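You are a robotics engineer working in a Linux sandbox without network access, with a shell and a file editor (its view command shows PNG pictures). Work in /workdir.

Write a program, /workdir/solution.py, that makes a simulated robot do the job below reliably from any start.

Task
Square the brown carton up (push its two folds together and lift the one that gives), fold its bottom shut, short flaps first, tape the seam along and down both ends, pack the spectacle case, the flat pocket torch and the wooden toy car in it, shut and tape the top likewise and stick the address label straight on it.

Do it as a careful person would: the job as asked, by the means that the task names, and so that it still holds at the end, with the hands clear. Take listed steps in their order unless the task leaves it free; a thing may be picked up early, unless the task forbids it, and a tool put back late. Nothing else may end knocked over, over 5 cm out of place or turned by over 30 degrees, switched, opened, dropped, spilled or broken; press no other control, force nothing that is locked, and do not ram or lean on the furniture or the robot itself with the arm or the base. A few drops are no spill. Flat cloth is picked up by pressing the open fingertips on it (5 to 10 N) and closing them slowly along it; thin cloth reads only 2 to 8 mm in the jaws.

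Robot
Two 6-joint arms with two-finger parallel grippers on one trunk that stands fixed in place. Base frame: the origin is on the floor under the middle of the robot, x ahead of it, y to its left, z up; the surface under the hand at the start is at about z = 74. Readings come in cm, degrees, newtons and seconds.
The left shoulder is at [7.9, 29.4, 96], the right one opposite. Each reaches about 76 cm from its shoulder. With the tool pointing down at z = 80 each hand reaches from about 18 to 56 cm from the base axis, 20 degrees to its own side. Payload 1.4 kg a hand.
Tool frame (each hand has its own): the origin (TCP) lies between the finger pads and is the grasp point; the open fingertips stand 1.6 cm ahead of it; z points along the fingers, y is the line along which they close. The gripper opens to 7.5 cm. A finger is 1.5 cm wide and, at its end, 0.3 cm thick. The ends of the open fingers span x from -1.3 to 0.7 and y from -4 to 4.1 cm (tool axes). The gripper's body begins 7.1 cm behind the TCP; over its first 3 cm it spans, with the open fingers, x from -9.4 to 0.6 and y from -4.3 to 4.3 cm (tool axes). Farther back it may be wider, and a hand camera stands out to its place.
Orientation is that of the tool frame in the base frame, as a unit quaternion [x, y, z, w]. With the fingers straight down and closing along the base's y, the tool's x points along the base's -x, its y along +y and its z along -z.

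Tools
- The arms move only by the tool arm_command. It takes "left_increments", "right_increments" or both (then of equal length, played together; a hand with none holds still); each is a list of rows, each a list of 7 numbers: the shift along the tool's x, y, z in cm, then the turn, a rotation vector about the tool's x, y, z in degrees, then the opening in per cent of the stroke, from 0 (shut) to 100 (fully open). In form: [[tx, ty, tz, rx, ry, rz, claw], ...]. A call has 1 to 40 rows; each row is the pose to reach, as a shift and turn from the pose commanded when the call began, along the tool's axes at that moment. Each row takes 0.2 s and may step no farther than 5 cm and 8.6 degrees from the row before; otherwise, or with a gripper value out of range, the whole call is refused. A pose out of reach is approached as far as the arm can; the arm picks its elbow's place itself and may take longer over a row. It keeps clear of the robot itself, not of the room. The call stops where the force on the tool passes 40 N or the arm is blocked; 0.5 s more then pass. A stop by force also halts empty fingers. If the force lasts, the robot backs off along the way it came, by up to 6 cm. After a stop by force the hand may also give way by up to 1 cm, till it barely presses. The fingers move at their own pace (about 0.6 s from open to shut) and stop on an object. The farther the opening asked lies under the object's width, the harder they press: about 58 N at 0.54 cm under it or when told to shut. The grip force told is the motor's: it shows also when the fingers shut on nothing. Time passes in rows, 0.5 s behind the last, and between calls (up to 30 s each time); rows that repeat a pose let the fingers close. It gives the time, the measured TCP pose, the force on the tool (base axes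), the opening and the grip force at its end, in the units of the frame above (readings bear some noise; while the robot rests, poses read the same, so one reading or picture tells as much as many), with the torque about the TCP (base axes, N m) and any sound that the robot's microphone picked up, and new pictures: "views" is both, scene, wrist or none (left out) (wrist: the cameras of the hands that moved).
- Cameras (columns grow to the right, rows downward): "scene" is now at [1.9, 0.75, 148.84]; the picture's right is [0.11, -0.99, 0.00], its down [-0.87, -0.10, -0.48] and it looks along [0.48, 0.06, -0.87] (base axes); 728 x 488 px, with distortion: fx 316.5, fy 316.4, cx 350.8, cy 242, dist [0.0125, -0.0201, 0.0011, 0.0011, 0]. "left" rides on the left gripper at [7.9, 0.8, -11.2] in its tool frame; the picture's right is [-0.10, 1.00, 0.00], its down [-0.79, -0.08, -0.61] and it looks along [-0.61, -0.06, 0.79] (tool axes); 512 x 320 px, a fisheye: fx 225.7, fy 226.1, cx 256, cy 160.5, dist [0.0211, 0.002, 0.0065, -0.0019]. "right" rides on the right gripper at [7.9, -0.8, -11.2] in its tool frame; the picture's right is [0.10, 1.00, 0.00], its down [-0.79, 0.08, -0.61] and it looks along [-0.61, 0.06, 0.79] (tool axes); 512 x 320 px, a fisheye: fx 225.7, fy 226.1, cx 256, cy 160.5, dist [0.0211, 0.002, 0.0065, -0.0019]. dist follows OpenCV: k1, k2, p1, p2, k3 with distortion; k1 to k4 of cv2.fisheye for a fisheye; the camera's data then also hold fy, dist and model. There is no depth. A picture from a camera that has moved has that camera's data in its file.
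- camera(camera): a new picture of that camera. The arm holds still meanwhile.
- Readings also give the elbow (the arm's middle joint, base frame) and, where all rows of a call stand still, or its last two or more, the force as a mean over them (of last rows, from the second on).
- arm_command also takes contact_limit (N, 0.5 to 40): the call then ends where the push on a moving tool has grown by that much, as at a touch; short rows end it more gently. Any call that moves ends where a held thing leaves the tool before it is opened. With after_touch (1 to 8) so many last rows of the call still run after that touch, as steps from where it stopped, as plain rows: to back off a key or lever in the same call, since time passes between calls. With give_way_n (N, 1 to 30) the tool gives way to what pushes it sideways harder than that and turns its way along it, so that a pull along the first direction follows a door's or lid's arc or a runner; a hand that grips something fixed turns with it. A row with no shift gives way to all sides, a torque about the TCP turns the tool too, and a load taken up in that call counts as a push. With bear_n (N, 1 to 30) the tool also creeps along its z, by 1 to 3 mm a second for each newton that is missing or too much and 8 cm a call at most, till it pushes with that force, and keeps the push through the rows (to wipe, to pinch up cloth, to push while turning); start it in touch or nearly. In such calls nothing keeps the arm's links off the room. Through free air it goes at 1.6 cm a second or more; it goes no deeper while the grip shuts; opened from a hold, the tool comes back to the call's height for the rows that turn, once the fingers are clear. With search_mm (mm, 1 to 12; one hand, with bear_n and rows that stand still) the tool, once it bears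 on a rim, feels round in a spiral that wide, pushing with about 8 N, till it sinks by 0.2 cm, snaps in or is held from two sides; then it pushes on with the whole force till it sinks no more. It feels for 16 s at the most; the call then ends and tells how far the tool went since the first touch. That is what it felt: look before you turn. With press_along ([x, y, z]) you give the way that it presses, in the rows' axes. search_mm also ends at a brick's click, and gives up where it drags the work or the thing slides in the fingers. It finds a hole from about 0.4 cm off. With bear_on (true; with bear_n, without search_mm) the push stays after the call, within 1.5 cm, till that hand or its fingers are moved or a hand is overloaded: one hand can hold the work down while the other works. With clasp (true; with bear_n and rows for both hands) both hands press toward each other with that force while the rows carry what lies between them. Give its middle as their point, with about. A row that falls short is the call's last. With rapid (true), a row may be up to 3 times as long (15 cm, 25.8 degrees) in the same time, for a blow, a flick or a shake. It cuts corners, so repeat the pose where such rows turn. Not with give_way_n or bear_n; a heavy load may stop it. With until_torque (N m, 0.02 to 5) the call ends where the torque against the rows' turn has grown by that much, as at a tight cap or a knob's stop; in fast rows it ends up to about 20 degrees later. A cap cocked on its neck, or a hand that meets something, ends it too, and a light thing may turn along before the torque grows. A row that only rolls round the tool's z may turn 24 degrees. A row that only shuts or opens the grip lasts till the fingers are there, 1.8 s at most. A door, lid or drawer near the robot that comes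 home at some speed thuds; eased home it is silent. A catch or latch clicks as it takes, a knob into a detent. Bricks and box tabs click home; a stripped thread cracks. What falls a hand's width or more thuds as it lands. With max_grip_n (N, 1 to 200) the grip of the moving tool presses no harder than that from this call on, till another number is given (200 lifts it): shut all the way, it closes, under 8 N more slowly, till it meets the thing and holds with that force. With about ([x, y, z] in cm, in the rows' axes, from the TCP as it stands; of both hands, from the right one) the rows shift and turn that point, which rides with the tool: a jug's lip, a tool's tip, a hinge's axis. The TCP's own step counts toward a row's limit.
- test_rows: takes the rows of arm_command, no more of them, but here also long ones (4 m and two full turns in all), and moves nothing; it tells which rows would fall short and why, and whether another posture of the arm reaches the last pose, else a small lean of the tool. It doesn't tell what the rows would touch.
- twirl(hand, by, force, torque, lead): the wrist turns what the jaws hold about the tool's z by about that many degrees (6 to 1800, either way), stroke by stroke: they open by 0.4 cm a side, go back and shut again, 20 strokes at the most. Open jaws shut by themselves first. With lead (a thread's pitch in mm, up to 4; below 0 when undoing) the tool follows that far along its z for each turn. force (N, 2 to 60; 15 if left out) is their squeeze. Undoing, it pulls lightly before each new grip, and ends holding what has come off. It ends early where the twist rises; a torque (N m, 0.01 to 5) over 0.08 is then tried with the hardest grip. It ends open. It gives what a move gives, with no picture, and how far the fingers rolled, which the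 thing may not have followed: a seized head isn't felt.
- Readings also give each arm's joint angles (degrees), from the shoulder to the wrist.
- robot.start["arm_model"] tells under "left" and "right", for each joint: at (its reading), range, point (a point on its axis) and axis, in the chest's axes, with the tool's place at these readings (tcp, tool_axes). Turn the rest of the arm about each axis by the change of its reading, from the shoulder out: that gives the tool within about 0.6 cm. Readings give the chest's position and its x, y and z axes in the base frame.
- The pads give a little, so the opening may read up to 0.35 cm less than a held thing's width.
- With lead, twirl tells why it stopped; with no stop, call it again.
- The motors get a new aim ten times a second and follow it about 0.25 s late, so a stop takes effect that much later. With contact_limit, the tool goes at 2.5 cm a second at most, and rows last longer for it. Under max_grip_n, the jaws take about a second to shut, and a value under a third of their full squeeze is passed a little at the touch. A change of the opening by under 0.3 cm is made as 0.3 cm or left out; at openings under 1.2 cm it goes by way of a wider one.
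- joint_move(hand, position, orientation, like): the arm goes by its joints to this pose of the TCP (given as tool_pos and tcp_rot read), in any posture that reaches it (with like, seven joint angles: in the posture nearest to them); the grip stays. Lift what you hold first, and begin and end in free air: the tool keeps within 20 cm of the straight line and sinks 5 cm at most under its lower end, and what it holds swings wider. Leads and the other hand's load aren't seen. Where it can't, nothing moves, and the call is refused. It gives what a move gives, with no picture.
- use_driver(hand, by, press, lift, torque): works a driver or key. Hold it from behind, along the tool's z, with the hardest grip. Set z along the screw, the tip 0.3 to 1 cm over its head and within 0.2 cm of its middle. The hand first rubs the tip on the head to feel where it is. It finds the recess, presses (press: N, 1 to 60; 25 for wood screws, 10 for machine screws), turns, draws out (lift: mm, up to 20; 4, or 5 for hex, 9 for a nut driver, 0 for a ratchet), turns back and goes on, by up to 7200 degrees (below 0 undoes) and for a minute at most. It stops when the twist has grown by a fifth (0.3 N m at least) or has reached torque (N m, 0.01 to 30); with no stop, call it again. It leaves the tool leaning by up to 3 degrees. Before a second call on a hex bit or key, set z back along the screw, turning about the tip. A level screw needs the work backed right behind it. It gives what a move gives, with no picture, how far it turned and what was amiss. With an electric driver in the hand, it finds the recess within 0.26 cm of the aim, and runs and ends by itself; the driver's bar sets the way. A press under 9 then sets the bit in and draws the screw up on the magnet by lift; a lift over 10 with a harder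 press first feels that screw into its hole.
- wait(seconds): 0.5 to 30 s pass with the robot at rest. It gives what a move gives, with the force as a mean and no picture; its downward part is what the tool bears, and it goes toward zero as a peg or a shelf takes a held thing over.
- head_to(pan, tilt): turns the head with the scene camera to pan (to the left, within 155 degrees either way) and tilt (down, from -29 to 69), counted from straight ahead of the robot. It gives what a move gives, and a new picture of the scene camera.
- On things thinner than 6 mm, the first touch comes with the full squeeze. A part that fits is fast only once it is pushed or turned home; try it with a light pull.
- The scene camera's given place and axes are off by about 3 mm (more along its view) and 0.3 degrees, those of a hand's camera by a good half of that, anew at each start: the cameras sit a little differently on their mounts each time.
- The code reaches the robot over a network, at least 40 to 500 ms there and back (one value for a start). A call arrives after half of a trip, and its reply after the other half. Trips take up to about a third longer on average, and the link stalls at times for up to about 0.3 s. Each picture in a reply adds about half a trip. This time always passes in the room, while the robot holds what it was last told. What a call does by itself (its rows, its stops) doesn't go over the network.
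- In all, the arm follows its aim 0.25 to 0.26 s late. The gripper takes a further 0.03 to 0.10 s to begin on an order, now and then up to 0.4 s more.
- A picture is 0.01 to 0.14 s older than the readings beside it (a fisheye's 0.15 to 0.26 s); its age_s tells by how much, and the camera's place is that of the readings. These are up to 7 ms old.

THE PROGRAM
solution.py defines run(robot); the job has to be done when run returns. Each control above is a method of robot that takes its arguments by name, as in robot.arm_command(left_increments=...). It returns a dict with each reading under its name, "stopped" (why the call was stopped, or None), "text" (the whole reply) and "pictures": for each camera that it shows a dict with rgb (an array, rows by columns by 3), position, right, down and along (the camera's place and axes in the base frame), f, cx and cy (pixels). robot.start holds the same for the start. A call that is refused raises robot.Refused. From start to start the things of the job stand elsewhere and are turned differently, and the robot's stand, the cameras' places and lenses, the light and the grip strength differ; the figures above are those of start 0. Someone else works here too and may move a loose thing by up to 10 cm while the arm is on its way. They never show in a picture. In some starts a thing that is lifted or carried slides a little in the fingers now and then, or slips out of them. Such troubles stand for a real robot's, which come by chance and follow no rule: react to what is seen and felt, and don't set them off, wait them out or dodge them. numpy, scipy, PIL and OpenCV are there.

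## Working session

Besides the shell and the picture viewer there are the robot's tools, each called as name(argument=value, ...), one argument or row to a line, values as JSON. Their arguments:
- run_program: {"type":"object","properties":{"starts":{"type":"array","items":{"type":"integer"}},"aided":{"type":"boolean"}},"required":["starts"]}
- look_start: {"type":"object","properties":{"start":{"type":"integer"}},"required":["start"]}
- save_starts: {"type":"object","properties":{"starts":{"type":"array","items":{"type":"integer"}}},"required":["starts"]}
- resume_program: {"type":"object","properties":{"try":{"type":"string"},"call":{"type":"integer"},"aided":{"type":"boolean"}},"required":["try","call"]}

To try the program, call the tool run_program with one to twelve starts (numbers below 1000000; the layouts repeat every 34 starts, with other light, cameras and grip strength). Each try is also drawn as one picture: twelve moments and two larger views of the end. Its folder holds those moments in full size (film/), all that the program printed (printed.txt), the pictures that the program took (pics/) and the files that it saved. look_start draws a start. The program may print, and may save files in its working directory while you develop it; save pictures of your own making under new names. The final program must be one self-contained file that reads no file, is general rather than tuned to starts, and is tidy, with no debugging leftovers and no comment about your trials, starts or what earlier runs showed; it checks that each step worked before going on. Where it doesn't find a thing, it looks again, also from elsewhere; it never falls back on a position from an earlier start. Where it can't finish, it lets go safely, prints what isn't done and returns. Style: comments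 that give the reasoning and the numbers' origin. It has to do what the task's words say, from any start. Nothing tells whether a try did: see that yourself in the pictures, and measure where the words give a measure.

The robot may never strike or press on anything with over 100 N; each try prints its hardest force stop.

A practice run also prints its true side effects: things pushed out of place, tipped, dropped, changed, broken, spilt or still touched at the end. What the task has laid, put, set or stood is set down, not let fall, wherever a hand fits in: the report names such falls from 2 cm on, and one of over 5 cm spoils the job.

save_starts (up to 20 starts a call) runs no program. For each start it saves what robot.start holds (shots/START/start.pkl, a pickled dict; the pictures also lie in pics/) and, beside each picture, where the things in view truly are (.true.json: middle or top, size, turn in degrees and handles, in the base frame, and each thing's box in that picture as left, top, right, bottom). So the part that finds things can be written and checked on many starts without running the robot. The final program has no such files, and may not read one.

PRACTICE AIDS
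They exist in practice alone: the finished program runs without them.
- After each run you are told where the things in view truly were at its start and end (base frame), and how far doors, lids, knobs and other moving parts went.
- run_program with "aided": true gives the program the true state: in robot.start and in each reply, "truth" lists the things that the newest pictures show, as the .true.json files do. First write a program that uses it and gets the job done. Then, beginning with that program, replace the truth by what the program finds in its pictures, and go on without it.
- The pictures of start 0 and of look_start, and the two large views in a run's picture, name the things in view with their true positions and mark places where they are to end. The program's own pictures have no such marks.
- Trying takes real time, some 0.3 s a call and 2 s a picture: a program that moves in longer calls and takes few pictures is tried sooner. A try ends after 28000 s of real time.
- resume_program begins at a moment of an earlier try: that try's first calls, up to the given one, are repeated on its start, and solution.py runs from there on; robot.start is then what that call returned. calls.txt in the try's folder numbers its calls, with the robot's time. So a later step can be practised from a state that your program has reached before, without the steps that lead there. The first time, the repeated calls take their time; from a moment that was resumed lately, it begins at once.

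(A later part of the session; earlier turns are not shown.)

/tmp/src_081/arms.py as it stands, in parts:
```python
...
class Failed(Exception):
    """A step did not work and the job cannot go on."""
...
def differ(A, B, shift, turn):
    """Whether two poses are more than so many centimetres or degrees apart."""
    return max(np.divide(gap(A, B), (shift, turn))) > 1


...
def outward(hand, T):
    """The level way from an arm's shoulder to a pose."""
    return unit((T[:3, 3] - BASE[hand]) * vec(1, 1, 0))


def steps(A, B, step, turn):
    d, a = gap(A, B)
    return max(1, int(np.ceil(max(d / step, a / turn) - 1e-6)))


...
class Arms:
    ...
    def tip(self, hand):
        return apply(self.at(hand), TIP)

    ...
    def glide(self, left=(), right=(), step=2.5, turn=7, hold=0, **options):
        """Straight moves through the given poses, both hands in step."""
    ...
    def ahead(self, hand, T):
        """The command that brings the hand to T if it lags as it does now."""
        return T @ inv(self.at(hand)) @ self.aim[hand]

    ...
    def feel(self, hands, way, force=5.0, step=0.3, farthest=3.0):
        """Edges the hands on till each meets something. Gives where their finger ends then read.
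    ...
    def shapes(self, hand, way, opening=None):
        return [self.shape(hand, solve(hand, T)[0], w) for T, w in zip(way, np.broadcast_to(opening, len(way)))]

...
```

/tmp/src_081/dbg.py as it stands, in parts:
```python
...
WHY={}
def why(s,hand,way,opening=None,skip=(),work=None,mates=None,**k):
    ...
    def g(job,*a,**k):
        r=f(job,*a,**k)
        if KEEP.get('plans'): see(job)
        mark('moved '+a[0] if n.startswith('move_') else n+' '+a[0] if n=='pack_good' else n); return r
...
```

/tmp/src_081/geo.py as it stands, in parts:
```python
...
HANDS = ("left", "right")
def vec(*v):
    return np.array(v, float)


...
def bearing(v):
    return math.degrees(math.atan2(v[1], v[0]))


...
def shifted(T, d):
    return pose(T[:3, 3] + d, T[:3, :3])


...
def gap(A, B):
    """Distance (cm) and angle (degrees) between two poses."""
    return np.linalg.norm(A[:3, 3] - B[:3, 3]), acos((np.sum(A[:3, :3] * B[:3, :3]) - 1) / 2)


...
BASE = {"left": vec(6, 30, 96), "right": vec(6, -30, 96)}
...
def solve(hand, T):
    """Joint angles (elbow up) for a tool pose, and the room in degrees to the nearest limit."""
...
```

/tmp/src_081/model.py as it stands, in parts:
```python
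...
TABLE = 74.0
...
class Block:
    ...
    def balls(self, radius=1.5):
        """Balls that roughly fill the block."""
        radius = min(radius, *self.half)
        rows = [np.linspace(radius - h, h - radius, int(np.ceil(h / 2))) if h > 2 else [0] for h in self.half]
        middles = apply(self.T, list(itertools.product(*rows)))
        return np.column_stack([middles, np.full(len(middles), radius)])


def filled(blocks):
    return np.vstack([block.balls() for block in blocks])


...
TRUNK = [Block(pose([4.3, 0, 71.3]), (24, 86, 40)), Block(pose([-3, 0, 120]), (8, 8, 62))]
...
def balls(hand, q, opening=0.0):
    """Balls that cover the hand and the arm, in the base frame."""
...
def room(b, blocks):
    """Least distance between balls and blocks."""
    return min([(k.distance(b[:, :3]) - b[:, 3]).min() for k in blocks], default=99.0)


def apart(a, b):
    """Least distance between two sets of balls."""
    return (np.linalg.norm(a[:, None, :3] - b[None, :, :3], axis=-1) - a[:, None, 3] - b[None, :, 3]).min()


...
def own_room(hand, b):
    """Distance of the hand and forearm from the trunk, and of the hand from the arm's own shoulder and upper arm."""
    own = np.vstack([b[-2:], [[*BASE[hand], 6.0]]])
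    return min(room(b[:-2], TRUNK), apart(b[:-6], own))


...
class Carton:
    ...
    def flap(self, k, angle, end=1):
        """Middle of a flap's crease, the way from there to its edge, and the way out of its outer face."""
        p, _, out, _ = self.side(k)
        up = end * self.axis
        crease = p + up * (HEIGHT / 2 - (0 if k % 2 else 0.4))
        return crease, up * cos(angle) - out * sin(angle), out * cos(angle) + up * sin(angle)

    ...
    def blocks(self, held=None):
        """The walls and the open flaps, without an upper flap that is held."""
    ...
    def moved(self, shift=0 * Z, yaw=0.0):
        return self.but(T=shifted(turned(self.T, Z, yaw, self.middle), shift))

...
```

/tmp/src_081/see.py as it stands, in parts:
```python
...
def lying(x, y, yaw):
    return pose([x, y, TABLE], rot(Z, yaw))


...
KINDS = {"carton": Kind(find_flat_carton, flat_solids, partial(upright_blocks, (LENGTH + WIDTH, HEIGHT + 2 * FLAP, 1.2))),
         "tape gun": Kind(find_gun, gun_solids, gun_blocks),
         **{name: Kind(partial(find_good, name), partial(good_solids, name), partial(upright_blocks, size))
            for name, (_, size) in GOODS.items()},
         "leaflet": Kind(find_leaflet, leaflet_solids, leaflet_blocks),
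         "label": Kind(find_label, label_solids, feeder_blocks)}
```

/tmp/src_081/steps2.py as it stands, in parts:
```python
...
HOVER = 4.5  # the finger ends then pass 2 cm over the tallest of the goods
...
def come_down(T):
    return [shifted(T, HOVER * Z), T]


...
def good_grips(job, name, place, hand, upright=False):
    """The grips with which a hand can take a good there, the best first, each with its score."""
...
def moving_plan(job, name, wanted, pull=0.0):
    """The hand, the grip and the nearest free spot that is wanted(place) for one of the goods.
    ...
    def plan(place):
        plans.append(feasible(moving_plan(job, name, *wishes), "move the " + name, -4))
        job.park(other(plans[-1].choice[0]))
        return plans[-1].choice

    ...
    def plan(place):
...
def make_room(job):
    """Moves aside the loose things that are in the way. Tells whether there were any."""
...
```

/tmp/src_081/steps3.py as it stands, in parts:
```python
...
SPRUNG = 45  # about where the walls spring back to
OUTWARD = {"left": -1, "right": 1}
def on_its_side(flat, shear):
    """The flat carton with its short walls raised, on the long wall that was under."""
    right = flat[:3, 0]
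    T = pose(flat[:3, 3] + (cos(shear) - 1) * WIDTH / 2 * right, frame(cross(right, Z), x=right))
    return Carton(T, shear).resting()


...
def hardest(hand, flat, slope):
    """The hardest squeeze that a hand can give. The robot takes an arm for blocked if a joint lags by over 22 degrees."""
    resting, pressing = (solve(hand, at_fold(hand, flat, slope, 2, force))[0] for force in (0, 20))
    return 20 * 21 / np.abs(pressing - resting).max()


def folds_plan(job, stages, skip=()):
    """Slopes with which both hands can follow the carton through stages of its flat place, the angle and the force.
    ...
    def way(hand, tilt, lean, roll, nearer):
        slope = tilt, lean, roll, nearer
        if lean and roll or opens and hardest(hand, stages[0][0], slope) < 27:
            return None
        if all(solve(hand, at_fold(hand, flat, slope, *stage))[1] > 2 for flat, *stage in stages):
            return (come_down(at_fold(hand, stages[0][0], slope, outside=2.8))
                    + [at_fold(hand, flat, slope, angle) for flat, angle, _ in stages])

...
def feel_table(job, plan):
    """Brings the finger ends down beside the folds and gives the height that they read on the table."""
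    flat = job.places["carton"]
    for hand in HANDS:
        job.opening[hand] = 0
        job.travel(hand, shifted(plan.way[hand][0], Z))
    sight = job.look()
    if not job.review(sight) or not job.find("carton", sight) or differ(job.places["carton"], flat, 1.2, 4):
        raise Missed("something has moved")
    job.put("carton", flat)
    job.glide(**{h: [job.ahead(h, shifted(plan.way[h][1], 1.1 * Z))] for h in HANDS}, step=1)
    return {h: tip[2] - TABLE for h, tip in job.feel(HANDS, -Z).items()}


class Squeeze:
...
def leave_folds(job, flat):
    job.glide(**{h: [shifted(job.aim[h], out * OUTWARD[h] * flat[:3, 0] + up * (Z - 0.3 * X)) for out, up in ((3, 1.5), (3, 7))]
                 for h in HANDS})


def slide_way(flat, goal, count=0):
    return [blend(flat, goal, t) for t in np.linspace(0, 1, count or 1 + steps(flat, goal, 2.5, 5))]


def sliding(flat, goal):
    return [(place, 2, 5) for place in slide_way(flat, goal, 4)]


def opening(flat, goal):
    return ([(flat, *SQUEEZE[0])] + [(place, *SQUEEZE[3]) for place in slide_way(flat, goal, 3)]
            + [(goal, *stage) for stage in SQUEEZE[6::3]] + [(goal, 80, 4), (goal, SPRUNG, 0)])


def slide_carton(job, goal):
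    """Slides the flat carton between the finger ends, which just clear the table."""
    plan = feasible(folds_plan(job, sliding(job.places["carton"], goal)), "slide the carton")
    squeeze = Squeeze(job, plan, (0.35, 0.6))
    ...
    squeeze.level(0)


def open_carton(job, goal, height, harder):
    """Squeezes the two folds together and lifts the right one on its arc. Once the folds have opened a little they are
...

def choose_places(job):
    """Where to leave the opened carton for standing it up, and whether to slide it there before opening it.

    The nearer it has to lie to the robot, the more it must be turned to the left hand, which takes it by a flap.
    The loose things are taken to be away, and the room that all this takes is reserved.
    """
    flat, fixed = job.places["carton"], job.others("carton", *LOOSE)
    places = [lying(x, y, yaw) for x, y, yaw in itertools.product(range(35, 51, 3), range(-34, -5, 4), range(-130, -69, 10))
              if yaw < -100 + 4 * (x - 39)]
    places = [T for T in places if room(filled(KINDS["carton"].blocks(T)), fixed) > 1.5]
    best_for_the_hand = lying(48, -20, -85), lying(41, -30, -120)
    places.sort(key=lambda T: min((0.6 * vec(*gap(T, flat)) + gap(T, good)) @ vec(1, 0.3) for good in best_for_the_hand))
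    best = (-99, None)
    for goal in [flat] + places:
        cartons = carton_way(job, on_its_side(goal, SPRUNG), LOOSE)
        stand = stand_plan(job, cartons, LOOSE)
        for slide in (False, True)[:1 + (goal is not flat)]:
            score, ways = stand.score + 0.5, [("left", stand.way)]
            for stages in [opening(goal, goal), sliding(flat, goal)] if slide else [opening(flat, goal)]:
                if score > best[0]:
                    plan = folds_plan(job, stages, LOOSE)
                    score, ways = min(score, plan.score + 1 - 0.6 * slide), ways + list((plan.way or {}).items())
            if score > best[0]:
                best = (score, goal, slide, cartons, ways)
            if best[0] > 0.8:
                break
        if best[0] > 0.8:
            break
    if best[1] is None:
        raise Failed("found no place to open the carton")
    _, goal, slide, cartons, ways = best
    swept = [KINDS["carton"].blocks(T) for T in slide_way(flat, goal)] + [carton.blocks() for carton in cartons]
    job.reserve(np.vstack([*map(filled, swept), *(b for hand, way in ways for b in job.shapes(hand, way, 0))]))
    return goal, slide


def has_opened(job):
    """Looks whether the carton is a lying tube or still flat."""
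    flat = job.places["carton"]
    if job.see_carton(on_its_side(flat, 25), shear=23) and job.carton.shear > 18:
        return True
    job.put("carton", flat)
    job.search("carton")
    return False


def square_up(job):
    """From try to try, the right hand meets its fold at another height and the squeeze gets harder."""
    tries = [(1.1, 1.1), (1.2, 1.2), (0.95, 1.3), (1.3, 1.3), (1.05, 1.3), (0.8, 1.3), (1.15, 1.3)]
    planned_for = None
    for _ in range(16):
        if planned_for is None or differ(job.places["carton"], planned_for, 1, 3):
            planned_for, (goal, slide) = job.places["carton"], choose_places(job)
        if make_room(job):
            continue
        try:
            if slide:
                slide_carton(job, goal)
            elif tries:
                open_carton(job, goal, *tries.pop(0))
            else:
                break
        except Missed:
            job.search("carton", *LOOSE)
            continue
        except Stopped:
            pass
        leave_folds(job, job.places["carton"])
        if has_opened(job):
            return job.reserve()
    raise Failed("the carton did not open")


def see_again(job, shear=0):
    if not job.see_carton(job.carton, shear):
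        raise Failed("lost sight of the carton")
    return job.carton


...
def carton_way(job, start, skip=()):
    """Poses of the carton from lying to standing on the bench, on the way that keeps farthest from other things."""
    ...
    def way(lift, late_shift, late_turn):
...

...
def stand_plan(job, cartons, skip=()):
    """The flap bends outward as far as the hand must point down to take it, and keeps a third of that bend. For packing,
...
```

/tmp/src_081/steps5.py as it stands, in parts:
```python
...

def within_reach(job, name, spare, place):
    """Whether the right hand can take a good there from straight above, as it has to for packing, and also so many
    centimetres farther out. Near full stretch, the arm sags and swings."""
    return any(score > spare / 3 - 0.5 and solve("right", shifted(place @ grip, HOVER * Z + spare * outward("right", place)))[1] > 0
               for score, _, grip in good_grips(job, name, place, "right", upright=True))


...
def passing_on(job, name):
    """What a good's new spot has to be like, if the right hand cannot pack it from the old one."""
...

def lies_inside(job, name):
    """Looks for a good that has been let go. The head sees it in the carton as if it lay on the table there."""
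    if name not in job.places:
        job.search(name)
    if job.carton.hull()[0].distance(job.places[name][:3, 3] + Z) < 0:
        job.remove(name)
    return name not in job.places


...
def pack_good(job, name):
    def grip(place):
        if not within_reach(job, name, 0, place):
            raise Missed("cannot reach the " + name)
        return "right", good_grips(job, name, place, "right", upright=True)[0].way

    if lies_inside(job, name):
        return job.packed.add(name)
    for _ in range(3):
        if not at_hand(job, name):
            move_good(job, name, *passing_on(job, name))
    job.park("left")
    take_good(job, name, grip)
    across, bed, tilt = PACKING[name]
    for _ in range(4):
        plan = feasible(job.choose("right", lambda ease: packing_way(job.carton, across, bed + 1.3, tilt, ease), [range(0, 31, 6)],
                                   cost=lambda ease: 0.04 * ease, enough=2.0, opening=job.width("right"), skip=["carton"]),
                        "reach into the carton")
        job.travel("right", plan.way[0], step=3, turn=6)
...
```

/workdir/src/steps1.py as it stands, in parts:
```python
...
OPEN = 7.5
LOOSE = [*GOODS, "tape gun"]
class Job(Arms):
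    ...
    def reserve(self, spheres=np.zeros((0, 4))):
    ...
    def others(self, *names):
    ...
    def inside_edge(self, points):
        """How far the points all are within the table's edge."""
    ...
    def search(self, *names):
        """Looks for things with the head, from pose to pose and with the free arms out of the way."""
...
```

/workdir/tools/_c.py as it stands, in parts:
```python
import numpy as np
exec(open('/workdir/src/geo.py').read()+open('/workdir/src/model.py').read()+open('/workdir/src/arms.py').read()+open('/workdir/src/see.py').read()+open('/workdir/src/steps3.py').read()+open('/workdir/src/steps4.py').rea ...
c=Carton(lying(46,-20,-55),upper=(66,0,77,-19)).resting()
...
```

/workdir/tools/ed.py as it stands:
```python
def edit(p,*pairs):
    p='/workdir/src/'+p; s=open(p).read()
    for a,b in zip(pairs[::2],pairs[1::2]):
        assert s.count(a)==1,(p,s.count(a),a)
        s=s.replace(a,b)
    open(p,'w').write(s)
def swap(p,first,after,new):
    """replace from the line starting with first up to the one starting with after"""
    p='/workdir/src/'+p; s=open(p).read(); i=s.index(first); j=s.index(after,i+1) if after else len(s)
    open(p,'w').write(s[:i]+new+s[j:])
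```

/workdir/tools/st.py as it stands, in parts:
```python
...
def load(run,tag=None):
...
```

View /tmp/m.png

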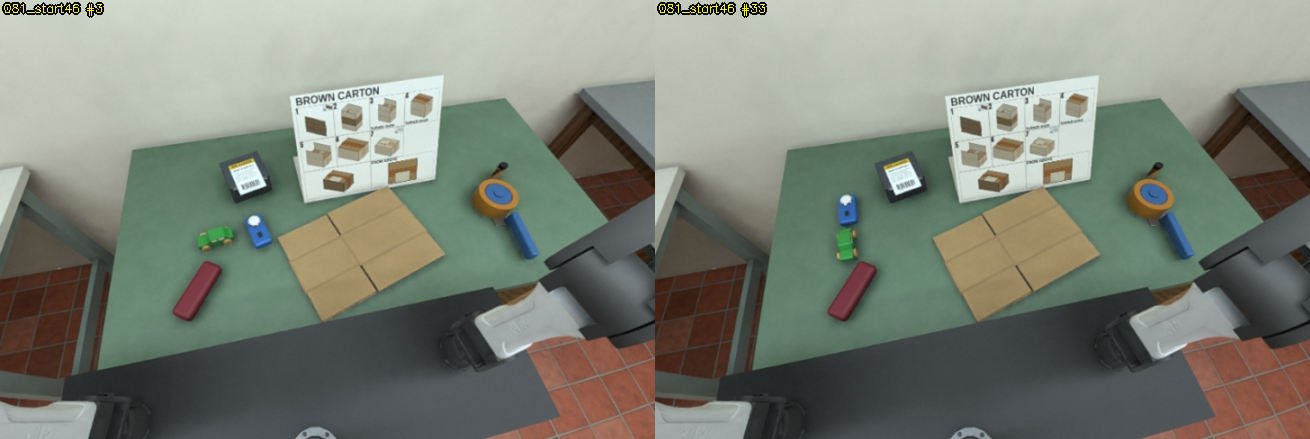

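```bash
cd /workdir; python3 - <<'E'
exec(open('/workdir/tools/ed.py').read())
edit('model.py','''    """Distance of the hand and forearm from the trunk, and of the hand from the arm's own shoulder and upper arm."""
    own = np.vstack([b[-2:], [[*BASE[hand], 6.0]]])
    return min(room(b[:-2], TRUNK), apart(b[:-6], own))''','''    """Distance of the hand and forearm from the trunk, and of the hand from the arm's own shoulder and upper arm.
    The forearm's square edges stand out of its balls."""
    own = np.vstack([b[-2:], [[*BASE[hand], 6.0]]])
    return min(room(b[:-2], TRUNK), room(b[-5:-2], TRUNK) - 1.8, apart(b[:-6], own))''')
edit('steps3.py','return 20 * 21 / np.abs','return 20 * 19.5 / np.abs','slope) < 27:','slope) < 25:',
'''    job.glide(**{h: [job.ahead(h, shifted(plan.way[h][1], 1.1 * Z))] for h in HANDS}, step=1)
    return {h: tip[2] - TABLE for h, tip in job.feel(HANDS, -Z).items()}''',
'''    # The finger ends can be 2 cm higher or lower than they read.
    job.glide(**{h: [job.ahead(h, shifted(plan.way[h][1], 1.8 * Z))] for h in HANDS}, step=1)
    return {h: tip[2] - TABLE for h, tip in job.feel(HANDS, -Z, farthest=5.2).items()}''',
'''    job.glide(**{h: [shifted(job.aim[h], out * OUTWARD[h] * flat[:3, 0] + up * (Z - 0.3 * X)) for out, up in ((3, 1.5), (3, 7))]
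                 for h in HANDS})''','''    rise = Z - 0.3 * X * (flat[0, 3] > 42)  # far out, the hands don't reach straight up
    job.glide(**{h: [shifted(job.aim[h], 3 * OUTWARD[h] * flat[:3, 0] + up * rise) for up in (1.5, 7)] for h in HANDS})''')
E
./build e40; cat > /tmp/t.py <<'E'
import sys,time
exec(open('/workdir/tools/st.py').read())
job=load(sys.argv[1],3); flat=job.places['carton']; fixed=job.others('carton',*LOOSE); out=[]; t=time.time()
for x,y,yaw in itertools.product(range(32,51,3),range(-42,7,4),range(-150,-69,10)):
    T=lying(x,y,yaw); fr=room(filled(KINDS['carton'].blocks(T)),fixed)
    if fr<0.3 or yaw>=-100+4*(x-39)+20: continue
    cartons=carton_way(job,on_its_side(T,SPRUNG),LOOSE); st=stand_plan(job,cartons,LOOSE)
    if st.score<-2.5: continue
    p=folds_plan(job,opening(T,T),LOOSE); p2=folds_plan(job,opening(flat,T),LOOSE)
    w=lambda p:' '.join(WHY.get(id(w),'--')[1] for w in (p.way or {}).values())
    out.append((min(st.score+.5,max(p.score+.4,p2.score+1)),x,y,yaw,'fr %.1f edge %.0f st %.1f'%(fr,job.inside_edge([T[:3,3]]),st.score),WHY[id(st.way)][1],'there %.1f'%p.score,w(p),'carry %.1f'%p2.score,w(p2)))
for o in sorted(out,reverse=True)[:9]: print('%.1f'%o[0],*o[1:])
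print(time.time()-t)
E
(./py /tmp/t.py 081_start46 > /tmp/o1.txt & ./py /tmp/t.py 081_start43 > /tmp/o2.txt; wait); cat /tmp/o1.txt /tmp/o2.txt
```

```text
-0.6 38 6 -120 fr 0.8 edge 20 st -1.1 l work11/ball23@3=-0.0 there -8.4 l reach@7=2.3 r own@0=-2.1 carry -0.6 l own@0=-0.1 r own@5=0.4
-0.7 38 -6 -120 fr 0.3 edge 20 st -1.2 l work11/ball23@2=0.3 there -5.3 l label@7=2.2 r own@1=-1.3 carry -0.6 l label@7=-0.1 r own@5=0.4
-1.2 38 -10 -120 fr 1.2 edge 20 st -1.7 l work6/ball23@6=0.1 there -5.3 l label@7=1.3 r own@1=-1.3 carry -1.5 l label@7=-1.4 r own@5=0.4
-10.6 35 6 -130 fr 0.4 edge 17 st -0.9 l work11/ball19@3=0.2 there -32.8 l reach@7=2.7 r own@1=-8.1 carry -11.6 l own@0=-1.3 r own@5=-2.8
-10.6 35 2 -130 fr 0.9 edge 17 st -0.9 l work11/ball19@3=0.2 there -33.0 l reach@7=3.1 r own@1=-8.2 carry -11.6 l own@0=-0.1 r own@5=-2.8
-10.6 35 -2 -130 fr 1.8 edge 17 st -1.1 l work11/ball23@3=-0.0 there -28.7 l label@7=2.7 r own@1=-7.2 carry -11.6 l own@0=-0.1 r own@5=-2.8
-10.6 35 -10 -130 fr 1.6 edge 17 st -1.0 l work6/ball23@8=-0.3 there -26.0 l label@7=1.4 r own@1=-6.4 carry -11.6 l label@7=-1.4 r own@5=-2.8
-14.6 35 2 -140 fr 1.0 edge 17 st 0.9 l q3=82@2=1.2 there -39.6 l reach@7=2.1 r own@1=-9.8 carry -15.6 l own@0=-3.7 r own@5=-2.8
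-14.6 35 -2 -140 fr 1.9 edge 17 st 0.6 l work11/ball23@3=0.9 there -39.6 l label@7=2.3 r own@1=-9.8 carry -15.6 l own@0=-3.7 r own@5=-2.8
62.41883420944214
-0.2 47 -14 -100 fr 0.5 edge 30 st -0.7 l own@0=1.0 there -0.1 l table@7=1.9 r q3=55@8=6.4 carry -1.2 l label@7=-0.6 r q3=60@8=5.6
-0.4 41 -18 -120 fr 0.5 edge 24 st 0.3 l work6/ball23@10=2.0 there -1.5 l label@1=-1.1 r own@1=1.7 carry -1.4 l label@7=-0.9 r own@5=2.6
-0.5 41 -14 -120 fr 1.0 edge 24 st 0.3 l work6/ball23@7=2.0 there -1.9 l label@1=-1.4 r own@1=1.7 carry -1.5 l label@8=-0.9 r own@5=2.6
-0.5 35 -34 -130 fr 2.7 edge 18 st -1.0 l work6/ball23@11=-0.3 there 0.8 l reach@7=3.2 r own@3=1.4 carry -0.5 l own@1=0.4 r own@5=2.1
-0.5 35 -38 -130 fr 2.2 edge 18 st -1.0 l work6/ball23@9=-0.3 there -0.0 l reach@7=1.2 r own@3=4.2 carry -4.4 l own@1=-0.7 r own@4=4.0
-0.5 35 -42 -130 fr 1.8 edge 18 st -1.0 l work6/ball23@8=-0.3 there -0.5 l reach@7=1.4 r q3=62@6=5.1 carry -15.0 l own@1=-3.3 r own@4=4.5
-0.5 38 -26 -120 fr 2.5 edge 21 st -1.0 l work6/ball23@11=-0.3 there -2.0 l label@1=4.0 r own@1=-0.4 carry 0.1 l own@0=1.6 r own@5=0.4
-0.5 38 -30 -120 fr 2.0 edge 21 st -1.0 l work6/ball23@11=-0.3 there 1.6 l reach@7=2.8 r own@3=2.2 carry 1.2 l own@0=1.6 r own@5=2.2
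-0.5 38 -34 -120 fr 1.5 edge 21 st -1.0 l work6/ball23@11=-0.3 there 1.4 l reach@7=3.7 r q3=60@6=5.5 carry 0.2 l reach@7=0.6 r q3=60@6=5.5
137.98298239707947
```

```bash
cd /workdir; python3 - <<'E'
exec(open('/workdir/tools/ed.py').read())
swap('steps3.py','def choose_places(job):','def has_opened(','''def choose_places(job):
    """Where to leave the opened carton for standing it up, and whether to slide it there before opening it.

    The nearer it has to lie to the robot, the more it must be turned to the left hand, which takes it by a flap.
    The loose things are taken to be away, and the room that all this takes is reserved.
    """
    def goals():
        yield flat
        grid = [lying(x, y, yaw) for x, y, yaw in itertools.product(range(35, 51, 3), range(-34, -1, 4), range(-130, -69, 10))
                if yaw < -100 + 4 * (x - 39)]
        good = lying(48, -20, -85), lying(41, -30, -120)
        yield from sorted(grid, key=lambda T: min((0.6 * vec(*gap(T, flat)) + gap(T, G)) @ vec(1, 0.3) for G in good))
        # In a tight spot, the best place of the grid is improved by small steps.
        for step in [sign * step for step in np.diag([1, 2, 4]) for sign in (1, -1)] * 3:
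            if best[1] is not None and best[0] < 0:
                yield lying(*vec(*best[1][:2, 3], bearing(best[1][:3, 0])) + step)

    flat, fixed, best = job.places["carton"], job.others("carton", *LOOSE), (-99, None)
    for goal in goals():
        free = 2 if goal is flat else room(filled(KINDS["carton"].blocks(goal)), fixed)
        if free < max(0.3, best[0] + 0.7):
            continue
        cartons = carton_way(job, on_its_side(goal, SPRUNG), LOOSE)
        stand = stand_plan(job, cartons, LOOSE)
        for slide in (False, True)[:1 + (goal is not flat)]:
            score, ways = min(free - 0.7, stand.score + 0.5), [("left", stand.way)]
            for stages in [opening(goal, goal), sliding(flat, goal)] if slide else [opening(flat, goal)]:
                if score > best[0]:
                    plan = folds_plan(job, stages, LOOSE)
                    score, ways = min(score, plan.score + 1 - 0.6 * slide), ways + list((plan.way or {}).items())
            if score > best[0]:
                best = (score, goal, slide, cartons, ways)
            if best[0] > 0.8:
                break
        if best[0] > 0.8:
            break
    if best[1] is None:
        raise Failed("found no place to open the carton")
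    _, goal, slide, cartons, ways = best
    swept = [KINDS["carton"].blocks(T) for T in slide_way(flat, goal)] + [carton.blocks() for carton in cartons]
    job.reserve(np.vstack([*map(filled, swept), *(b for hand, way in ways for b in job.shapes(hand, way, 0))]))
    return goal, slide


''')
swap('steps3.py','def square_up(job):','def see_again(','''def square_up(job):
    """If the carton stays flat, the right hand meets its fold higher next time and squeezes harder. If it slides over the
    fold, it meets it lower. The two steps differ, so that no height comes twice."""
    height, harder, planned_for = 1.05, 1.1, None
    for _ in range(16):
        if planned_for is None or differ(job.places["carton"], planned_for, 1, 3):
            planned_for, (goal, slide) = job.places["carton"], choose_places(job)
        if make_room(job):
            continue
        try:
            if slide:
                slide_carton(job, goal)
            else:
                open_carton(job, goal, height, harder)
                height, harder = height + 0.11, min(1.3, harder + 0.1)
        except Missed:
            job.search("carton", *LOOSE)
            continue
        except Stopped:
            height = max(0.7, height - 0.15)
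        leave_folds(job, job.places["carton"])
        if has_opened(job):
            return job.reserve()
    raise Failed("the carton did not open")


''')
E
for r in runs/079_start* runs/080_start* runs/081_start*; do echo -n "$(basename $r | sed 's/start//'):$(awk '/== square_up/{exit} /seen.*true shear \[(2.0)?\]/{n++} /== slide_carton/{n--} END{print n+0}' $r/printed.txt) "; done
```

```text
079_0:0 079_11:0 079_13:0 079_14:0 079_2:0 079_20:0 079_3:0 079_6:0 079_7:0 079_8:0 080_1:0 080_10:0 080_15:0 080_16:0 080_17:0 080_18:0 080_19:8 080_4:0 081_39:9 081_43:5 081_46:2 081_55:-1 081_56:0 081_57:0 081_58:0 081_59:0 081_60:0 081_61:0 081_62:0 081_63:0 
```

```bash
cd /workdir; sed -i 's/height, harder, planned_for = 1.05, 1.1, None/height, harder, planned_for = 1.1, 1.1, None/' src/steps3.py; ./build e40; cat > /tmp/t.py <<'E'
exec(open('/workdir/tools/st.py').read())
run='081_start56'; L=pickle.load(open(f'/workdir/runs/{run}/log.pkl','rb')); name='spectacle case'; n=0
for i,l in enumerate(L):
    if l.get('tag')=='moved spectacle case' and i>330:
        n+=1
        if n>4 and n%9: continue
        job=load(run,i); P=job.places[name]; g=good_grips(job,name,P,'right',True); t=l['known'].get(name) or {}
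        p=moving_plan(job,name,*passing_on(job,name))
        print(i,P[:2,3],round(bearing(P[:3,0])),'true',t.get('centre'),t.get('yaw'),[(round(s,1),why(job,'right',come_down(P@G),OPEN,[name])) for s,_,G in g[:1]],'| next',p.way[:2,3],round(bearing(p.way[:3,0])),[(round(s,1),why(job,'right',come_down(p.way@G),OPEN,[name])) for s,_,G in good_grips(job,name,p.way,'right',True)[:1]])
print(job.carton.middle,bearing(job.carton.seam),job.carton.upper,{k:(T[:2,3],round(bearing(T[:3,0]))) for k,T in job.places.items()})
E
./py /tmp/t.py; ./py tools/pic.py 081_start56 430 -c 1 -s 1.2 -z 1
```

```text
368 [36.1 -6.2] 30 true [35.5, -5.9, 75.7] 30.0 [(np.float64(-0.4), 'r carton@0=-0.4')] | next [34. -6.] 30 [(np.float64(0.9), 'r carton@0=0.9')]
384 [35.  -7.2] 29 true [34.4, -6.9, 75.7] 29.0 [(np.float64(-0.8), 'r carton@0=-0.8')] | next [34. -6.] 30 [(np.float64(0.9), 'r carton@0=0.9')]
399 [35.1 -7.1] 29 true [34.5, -6.9, 75.7] 29.0 [(np.float64(-0.7), 'r carton@0=-0.7')] | next [34. -6.] 30 [(np.float64(0.9), 'r carton@0=0.9')]
415 [35.  -7.1] 29 true [34.4, -6.8, 75.7] 29.0 [(np.float64(-0.7), 'r carton@0=-0.7')] | next [34. -6.] 30 [(np.float64(0.9), 'r carton@0=0.9')]
492 [35.  -7.1] 29 true [34.4, -6.8, 75.7] 29.0 [(np.float64(-0.7), 'r carton@0=-0.7')] | next [34. -6.] 30 [(np.float64(0.9), 'r carton@0=0.9')]
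631 [32.  -9.9] 59 true [31.3, -9.7, 75.7] 59.0 [(np.float64(-0.6), 'r carton@0=-0.5')] | next [31. -9.] 60 [(np.float64(0.6), 'r carton@1=0.7')]
766 [32.1 -9.8] 59 true [31.5, -9.5, 75.7] 59.0 [(np.float64(-0.5), 'r carton@0=-0.4')] | next [31. -9.] 60 [(np.float64(0.6), 'r carton@1=0.7')]
905 [32.1 -9.9] 59 true [31.4, -9.6, 75.7] 59.0 [(np.float64(-0.6), 'r carton@0=-0.5')] | next [31. -9.] 60 [(np.float64(0.5), 'r carton@1=0.6')]
[ 45.6 -23.3  79.4] -58.623233698977884 (0, -17.1, 0, -17.1) {'wooden toy car': (array([30.9,  5.3]), 118), 'leaflet': (array([ 81.7, -42.4]), 1), 'label': (array([ 61.5, -11.9]), 26), 'flat pocket torch': (array([41.3,  7.6]), -61), 'tape gun': (array([ 65.4, -64.8]), 20), 'spectacle case': (array([32.1, -9.9]), 59)}
```

View /tmp/m.png

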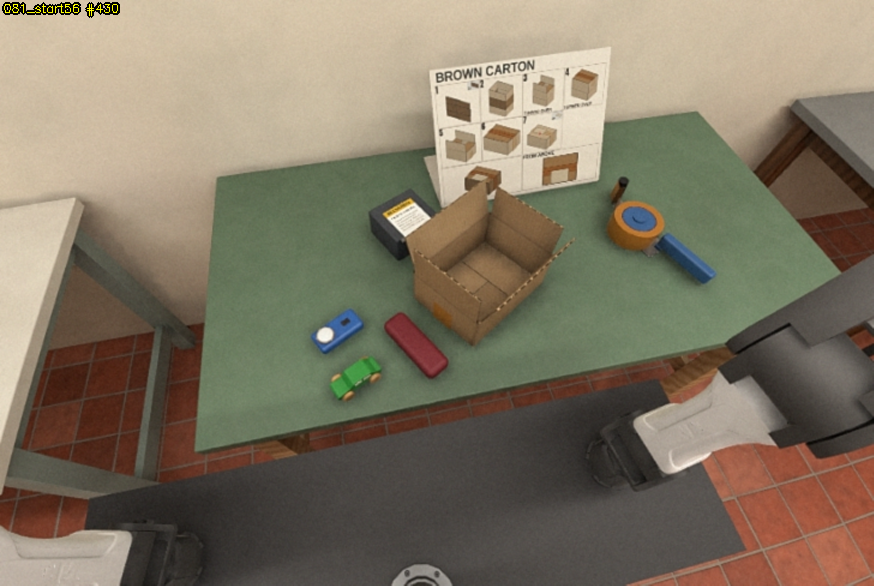

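```bash
cd /workdir; python3 - <<'E'
exec(open('/workdir/tools/ed.py').read())
swap('steps5.py','def within_reach(','def lies_inside(','''def within_reach(job, name, spare, least, place):
    """Whether the right hand can take a good there from straight above, as it has to for packing, with the least room
    given, and also so many spare centimetres farther out. Near full stretch, the arm sags and swings."""
    return any(score > least and solve("right", shifted(place @ grip, HOVER * Z + spare * outward("right", place)))[1] > 0
               for score, _, grip in good_grips(job, name, place, "right", upright=True))


def at_hand(job, name, least=0):
    return within_reach(job, name, 1.5, least, job.places[name])


def passing_on(job, name):
    """What a good's new spot has to be like, if the right hand cannot pack it from the old one."""
    return partial(within_reach, job, name, 2.5, 0.33), 0.15


''')
edit('steps5.py','if not within_reach(job, name, 0, place):','if not within_reach(job, name, 0, -1.8, place):',
'''    for _ in range(3):
        if not at_hand(job, name):
            move_good''','''    # A good comes to lie a centimetre off its spot, so less room has to do once it has been moved.
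    for least in (0, -1, -1.4):
        if not at_hand(job, name, least):
            move_good''')
E
sed -n '/== hold_short_flaps #1[01]/,/Trouble: the carton does/p' runs/081_start56/printed.txt | cut -c1-150 | tail -14;  ./py tools/lg.py 081_start57 84 103 | cut -c1-110; sed -n '/^def pinch_long_flap/,/^def bend_short/p;/^def shut_near_flap/,/^def shut_end/p' src/steps4.py | head -80
```

```text
== finish_long_flap #1135 t2137 cpu133
== slide_to #1135 t2137 cpu133
   seen [ 44.9 -23.8  79.4] -58 90 moved [ 0.2 -0.9] err [ 0.7 -0.9  0.2] -3 true shear [87.6] tilt 90
   seen [ 45.8 -24.2  79.4] -61 90 moved [ 0.9 -0.4] err [ 0.8 -1.  -0. ] -3 true shear [87.6] tilt 91
   seen [ 46.4 -24.7  79.4] -58 90 moved [ 0.5 -0.5] err [ 0.9 -1.   0.2] -3 true shear [87.6] tilt 90
   seen [ 48.1 -25.5  79.4] -65 90 moved [ 1.8 -0.8] err [ 1.2 -1.3 -0.7] -4 true shear [87.6] tilt 93
   seen [ 48.5 -25.3  79.4] -62 90 moved [0.4 0.2] err [ 0.9 -1.   0.2] -3 true shear [87.6] tilt 90
   seen [ 50.4 -26.5  79.4] -73 90 moved [ 1.8 -1.3] err [ 0.8 -1.8 -1.6] -5 true shear [87.6] tilt 96
   seen [ 51.3 -26.   79.4] -68 90 moved [1.  0.5] err [ 0.8 -0.8  0.1] 0 true shear [87.6] tilt 90
#1163 t2171 l [ 38.1 -20.5  91.7] e [ 0.6 -0.6  0.8] 3 F [1. 0. 2.] w 5.54  left hand out of reach, approached as far as the arm can: row 1 (row 1: th
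   seen [ 51.5 -26.3  79.4] -70 90 moved [ 0.1 -0.3] err [ 1.2 -1.3 -1.3] -3 true shear [87.6] tilt 95
  plan -0.5 take a long flap by its end (9.0, 90) l work3/ball8@3=1.0
   seen [ 50.5 -25.9  79.4] -62 90 moved [-0.9  0.4] err [ 0.9 -0.7  0.1] 0 true shear [87.6] tilt 90
Trouble: the carton does not stay in place
84 t166 r tip [ 42.9 -33.3 102.2] lag [-0.1  0.   0.1] az -58 p 60 y [0.8 0.5 0. ] F [-3. -1. -2.] w 3.45 
85 t172 l tip [  9.4  54.5 102.4] lag [0.  0.1 0. ] az 81 p 80 y [-1.   0.1 -0. ] F [ 0.  0. -1.] w 3.47 
87 t177 r tip [ 53.9 -68.1  80.6] lag [-0.1 -0.1  0.2] az 15 p 47 y [-0.5  0.8 -0.3] F [-3.  4.  1.] w 7.45 
89 t184 r tip [ 50.3 -70.   80.2] lag [-0.1 -0.   0.3] az -10 p 63 y [ 0.5 -0.8  0.3] F [-1.  1.  0.] w 7.45 
91 t188 r tip [  9.5 -54.5 102.4] lag [ 0.1 -0.1  0.1] az -80 p 80 y [1.  0.1 0. ] F [ 1. -2.  1.] w 7.45 
93 t192 r tip [ 53.8 -68.1  80.7] lag [-0.1 -0.1  0.2] az 15 p 47 y [-0.5  0.8 -0.3] F [-3.  3.  1.] w 7.45 
95 t199 r tip [ 50.  -70.1  80. ] lag [-0.1  0.2  0.1] az -10 p 63 y [ 0.5 -0.8  0.3] F [0. 0. 1.] w 7.45 
97 t203 r tip [  9.5 -54.5 102.3] lag [ 0.1 -0.1  0. ] az -80 p 80 y [1.  0.1 0. ] F [-0. -1.  0.] w 7.45 
99 t208 r tip [ 53.8 -67.9  80.6] lag [-0.1  0.   0.2] az 15 p 47 y [-0.5  0.8 -0.3] F [ 1.  0. -0.] w 7.45 
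101 t214 r tip [ 50.3 -69.8  80.1] lag [-0.   0.1  0.2] az -10 p 63 y [ 0.5 -0.8  0.3] F [-1.  0.  0.] w 7.45 
103 t218 r tip [  9.5 -54.5 102.3] lag [ 0.1 -0.1 -0. ] az -79 p 80 y [1.  0.1 0. ] F [ 0. -2.  1.] w 7.45 
def pinch_long_flap(job, k):
    """Takes a long flap near its left end, with the fingers along its crease."""
    carton, toward = job.carton, (1 if k == 1 else -1)

    def way(along, slant):
        held = [carton.hinge(k, angle) @ pinch(along * toward, -slant * toward, -toward, 6.3) for angle in (carton.upper[k], 30, 62, 78)]
        return [shifted(held[0], 4.5 * carton.hinge(k)[:3, 2]), *held, off_the_end(carton, held[-1])]

    shut = carton.folded(0, 90).folded(2, 90)
    work = [shut.blocks()] * 2 + [shut.blocks(held=k)] * 2 + [[]] * 2
    plan = feasible(job.choose("left", way, [(9.0, 9.4), (90, 86, 82, 76, 70, 60)], opening=[5, 5, 1, 1, 1, 1], skip=["carton"],
                               work=work, mates=[job.body("right")] * 6, enough=2.0,
                               cost=lambda along, slant: along - 9.0 + (0.2 if k == 1 else 0.05) * (90 - slant)), "take a long flap by its end")
    grasp_flap(job, "left", 5.5, plan.way[:2])


def folding(job, k, *angles):
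    """The left hand's poses for these angles of the long flap that it holds."""
    return holding(job, "left", [job.carton.folded(k, angle) for angle in angles], k)


def fold_long_flap(job, k, angle):
    angles = np.linspace(job.carton.upper[k], angle, 2 + int(abs(angle - job.carton.upper[k]) / 8))
    job.move("left", *folding(job, k, *angles[1:]), step=1.2, turn=4)
    job.put_carton(job.carton.folded(k, angle))


def spread_near_flap(job):
    """The right hand bends its flap out of the way and leaves it."""
    *out, back = holding(job, "right", [job.carton.folded(3, SPREAD * share) for share in (0.6, 1, 0.45)])
    job.move("right", *out, step=1.2, turn=5, hold=8)
    job.move("right", back, step=1.2, turn=5)
    job.put_carton(job.carton.folded(3, 0.45 * SPREAD))
    off_flap(job, "right", 3)


def hold_short_flaps(job):
    """Lays the slanted edge of the right hand's fingers across both short flaps and presses them level.

    Left as they spring back, they would jam the first long flap.
    """
    carton = job.carton
    level = carton.middle + (HEIGHT / 2 - 0.1) * Z

    def way(swing, lean, aside):
        edge = level - aside * carton.across
        forward = heading(bearing(carton.seam) + swing)
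        T = turned(iron(edge + 5.6 * forward, bearing(forward)), carton.seam, lean, edge)
        # The left flap stands higher, and the heel of the fingers must not come down in front of its edge.
        return [shifted(T, up * Z - back * forward) for up, back in ((11, 2), (5.5, 2), (3.7, 0), (0, 0))]

    work = [carton.blocks()] + [carton.folded(0, 120).folded(2, 120).folded(1, a).blocks() for a in (0, 0, 20)]
    plan = feasible(job.choose("right", way, [(0, 8, 16, 24), (0, 10, 20), (0, 1, 2, 3)], opening=0, skip=["carton"], work=work,
                               mates=job.shapes("left", folding(job, 1, 32) * 4), cost=lambda swing, lean, aside: 0.02 * (swing + lean)),
                    "hold the short flaps")
    job.opening["right"] = 0
    job.travel("right", plan.way[0])
    *down, low = [job.ahead("right", T) for T in plan.way[1:]]
    job.move("right", *down, loaded("right", low, (-7 * Z, level)), step=1.2, hold=2)
    return plan.way[0]


def finish_long_flap(job, k):
    """The left hand folds as far as its finger under the flap allows. There the right one takes over and presses the flap
    level for a while. Otherwise it would spring back so far that one hand could not press both long flaps down."""
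    fold_long_flap(job, k, 60)
    for angle in range(64, 81, 4):
        lag = job.lag("left")
        fold_long_flap(job, k, angle)
        # Once that finger is caught on the end wall, the hand tips the carton and lags by 1.3 cm more with each step.
        if (job.lag("left") - lag)[2] > 0.45:
            fold_long_flap(job, k, angle - 4)
            break
    eased, carton = *folding(job, k, job.carton.upper[k] - 4), see_again(job)

    def way(along, *slope):
        spots = [carton.on_flap(k, angle, 5.4 / sin(angle)) + along * carton.seam for angle in (72, 90)]
        return [pointing(p, *slope) for p in (spots[0] + 5 * Z, *spots)]

    work = [carton.folded(k, angle).blocks() for angle in (55, 76, 92)]
```

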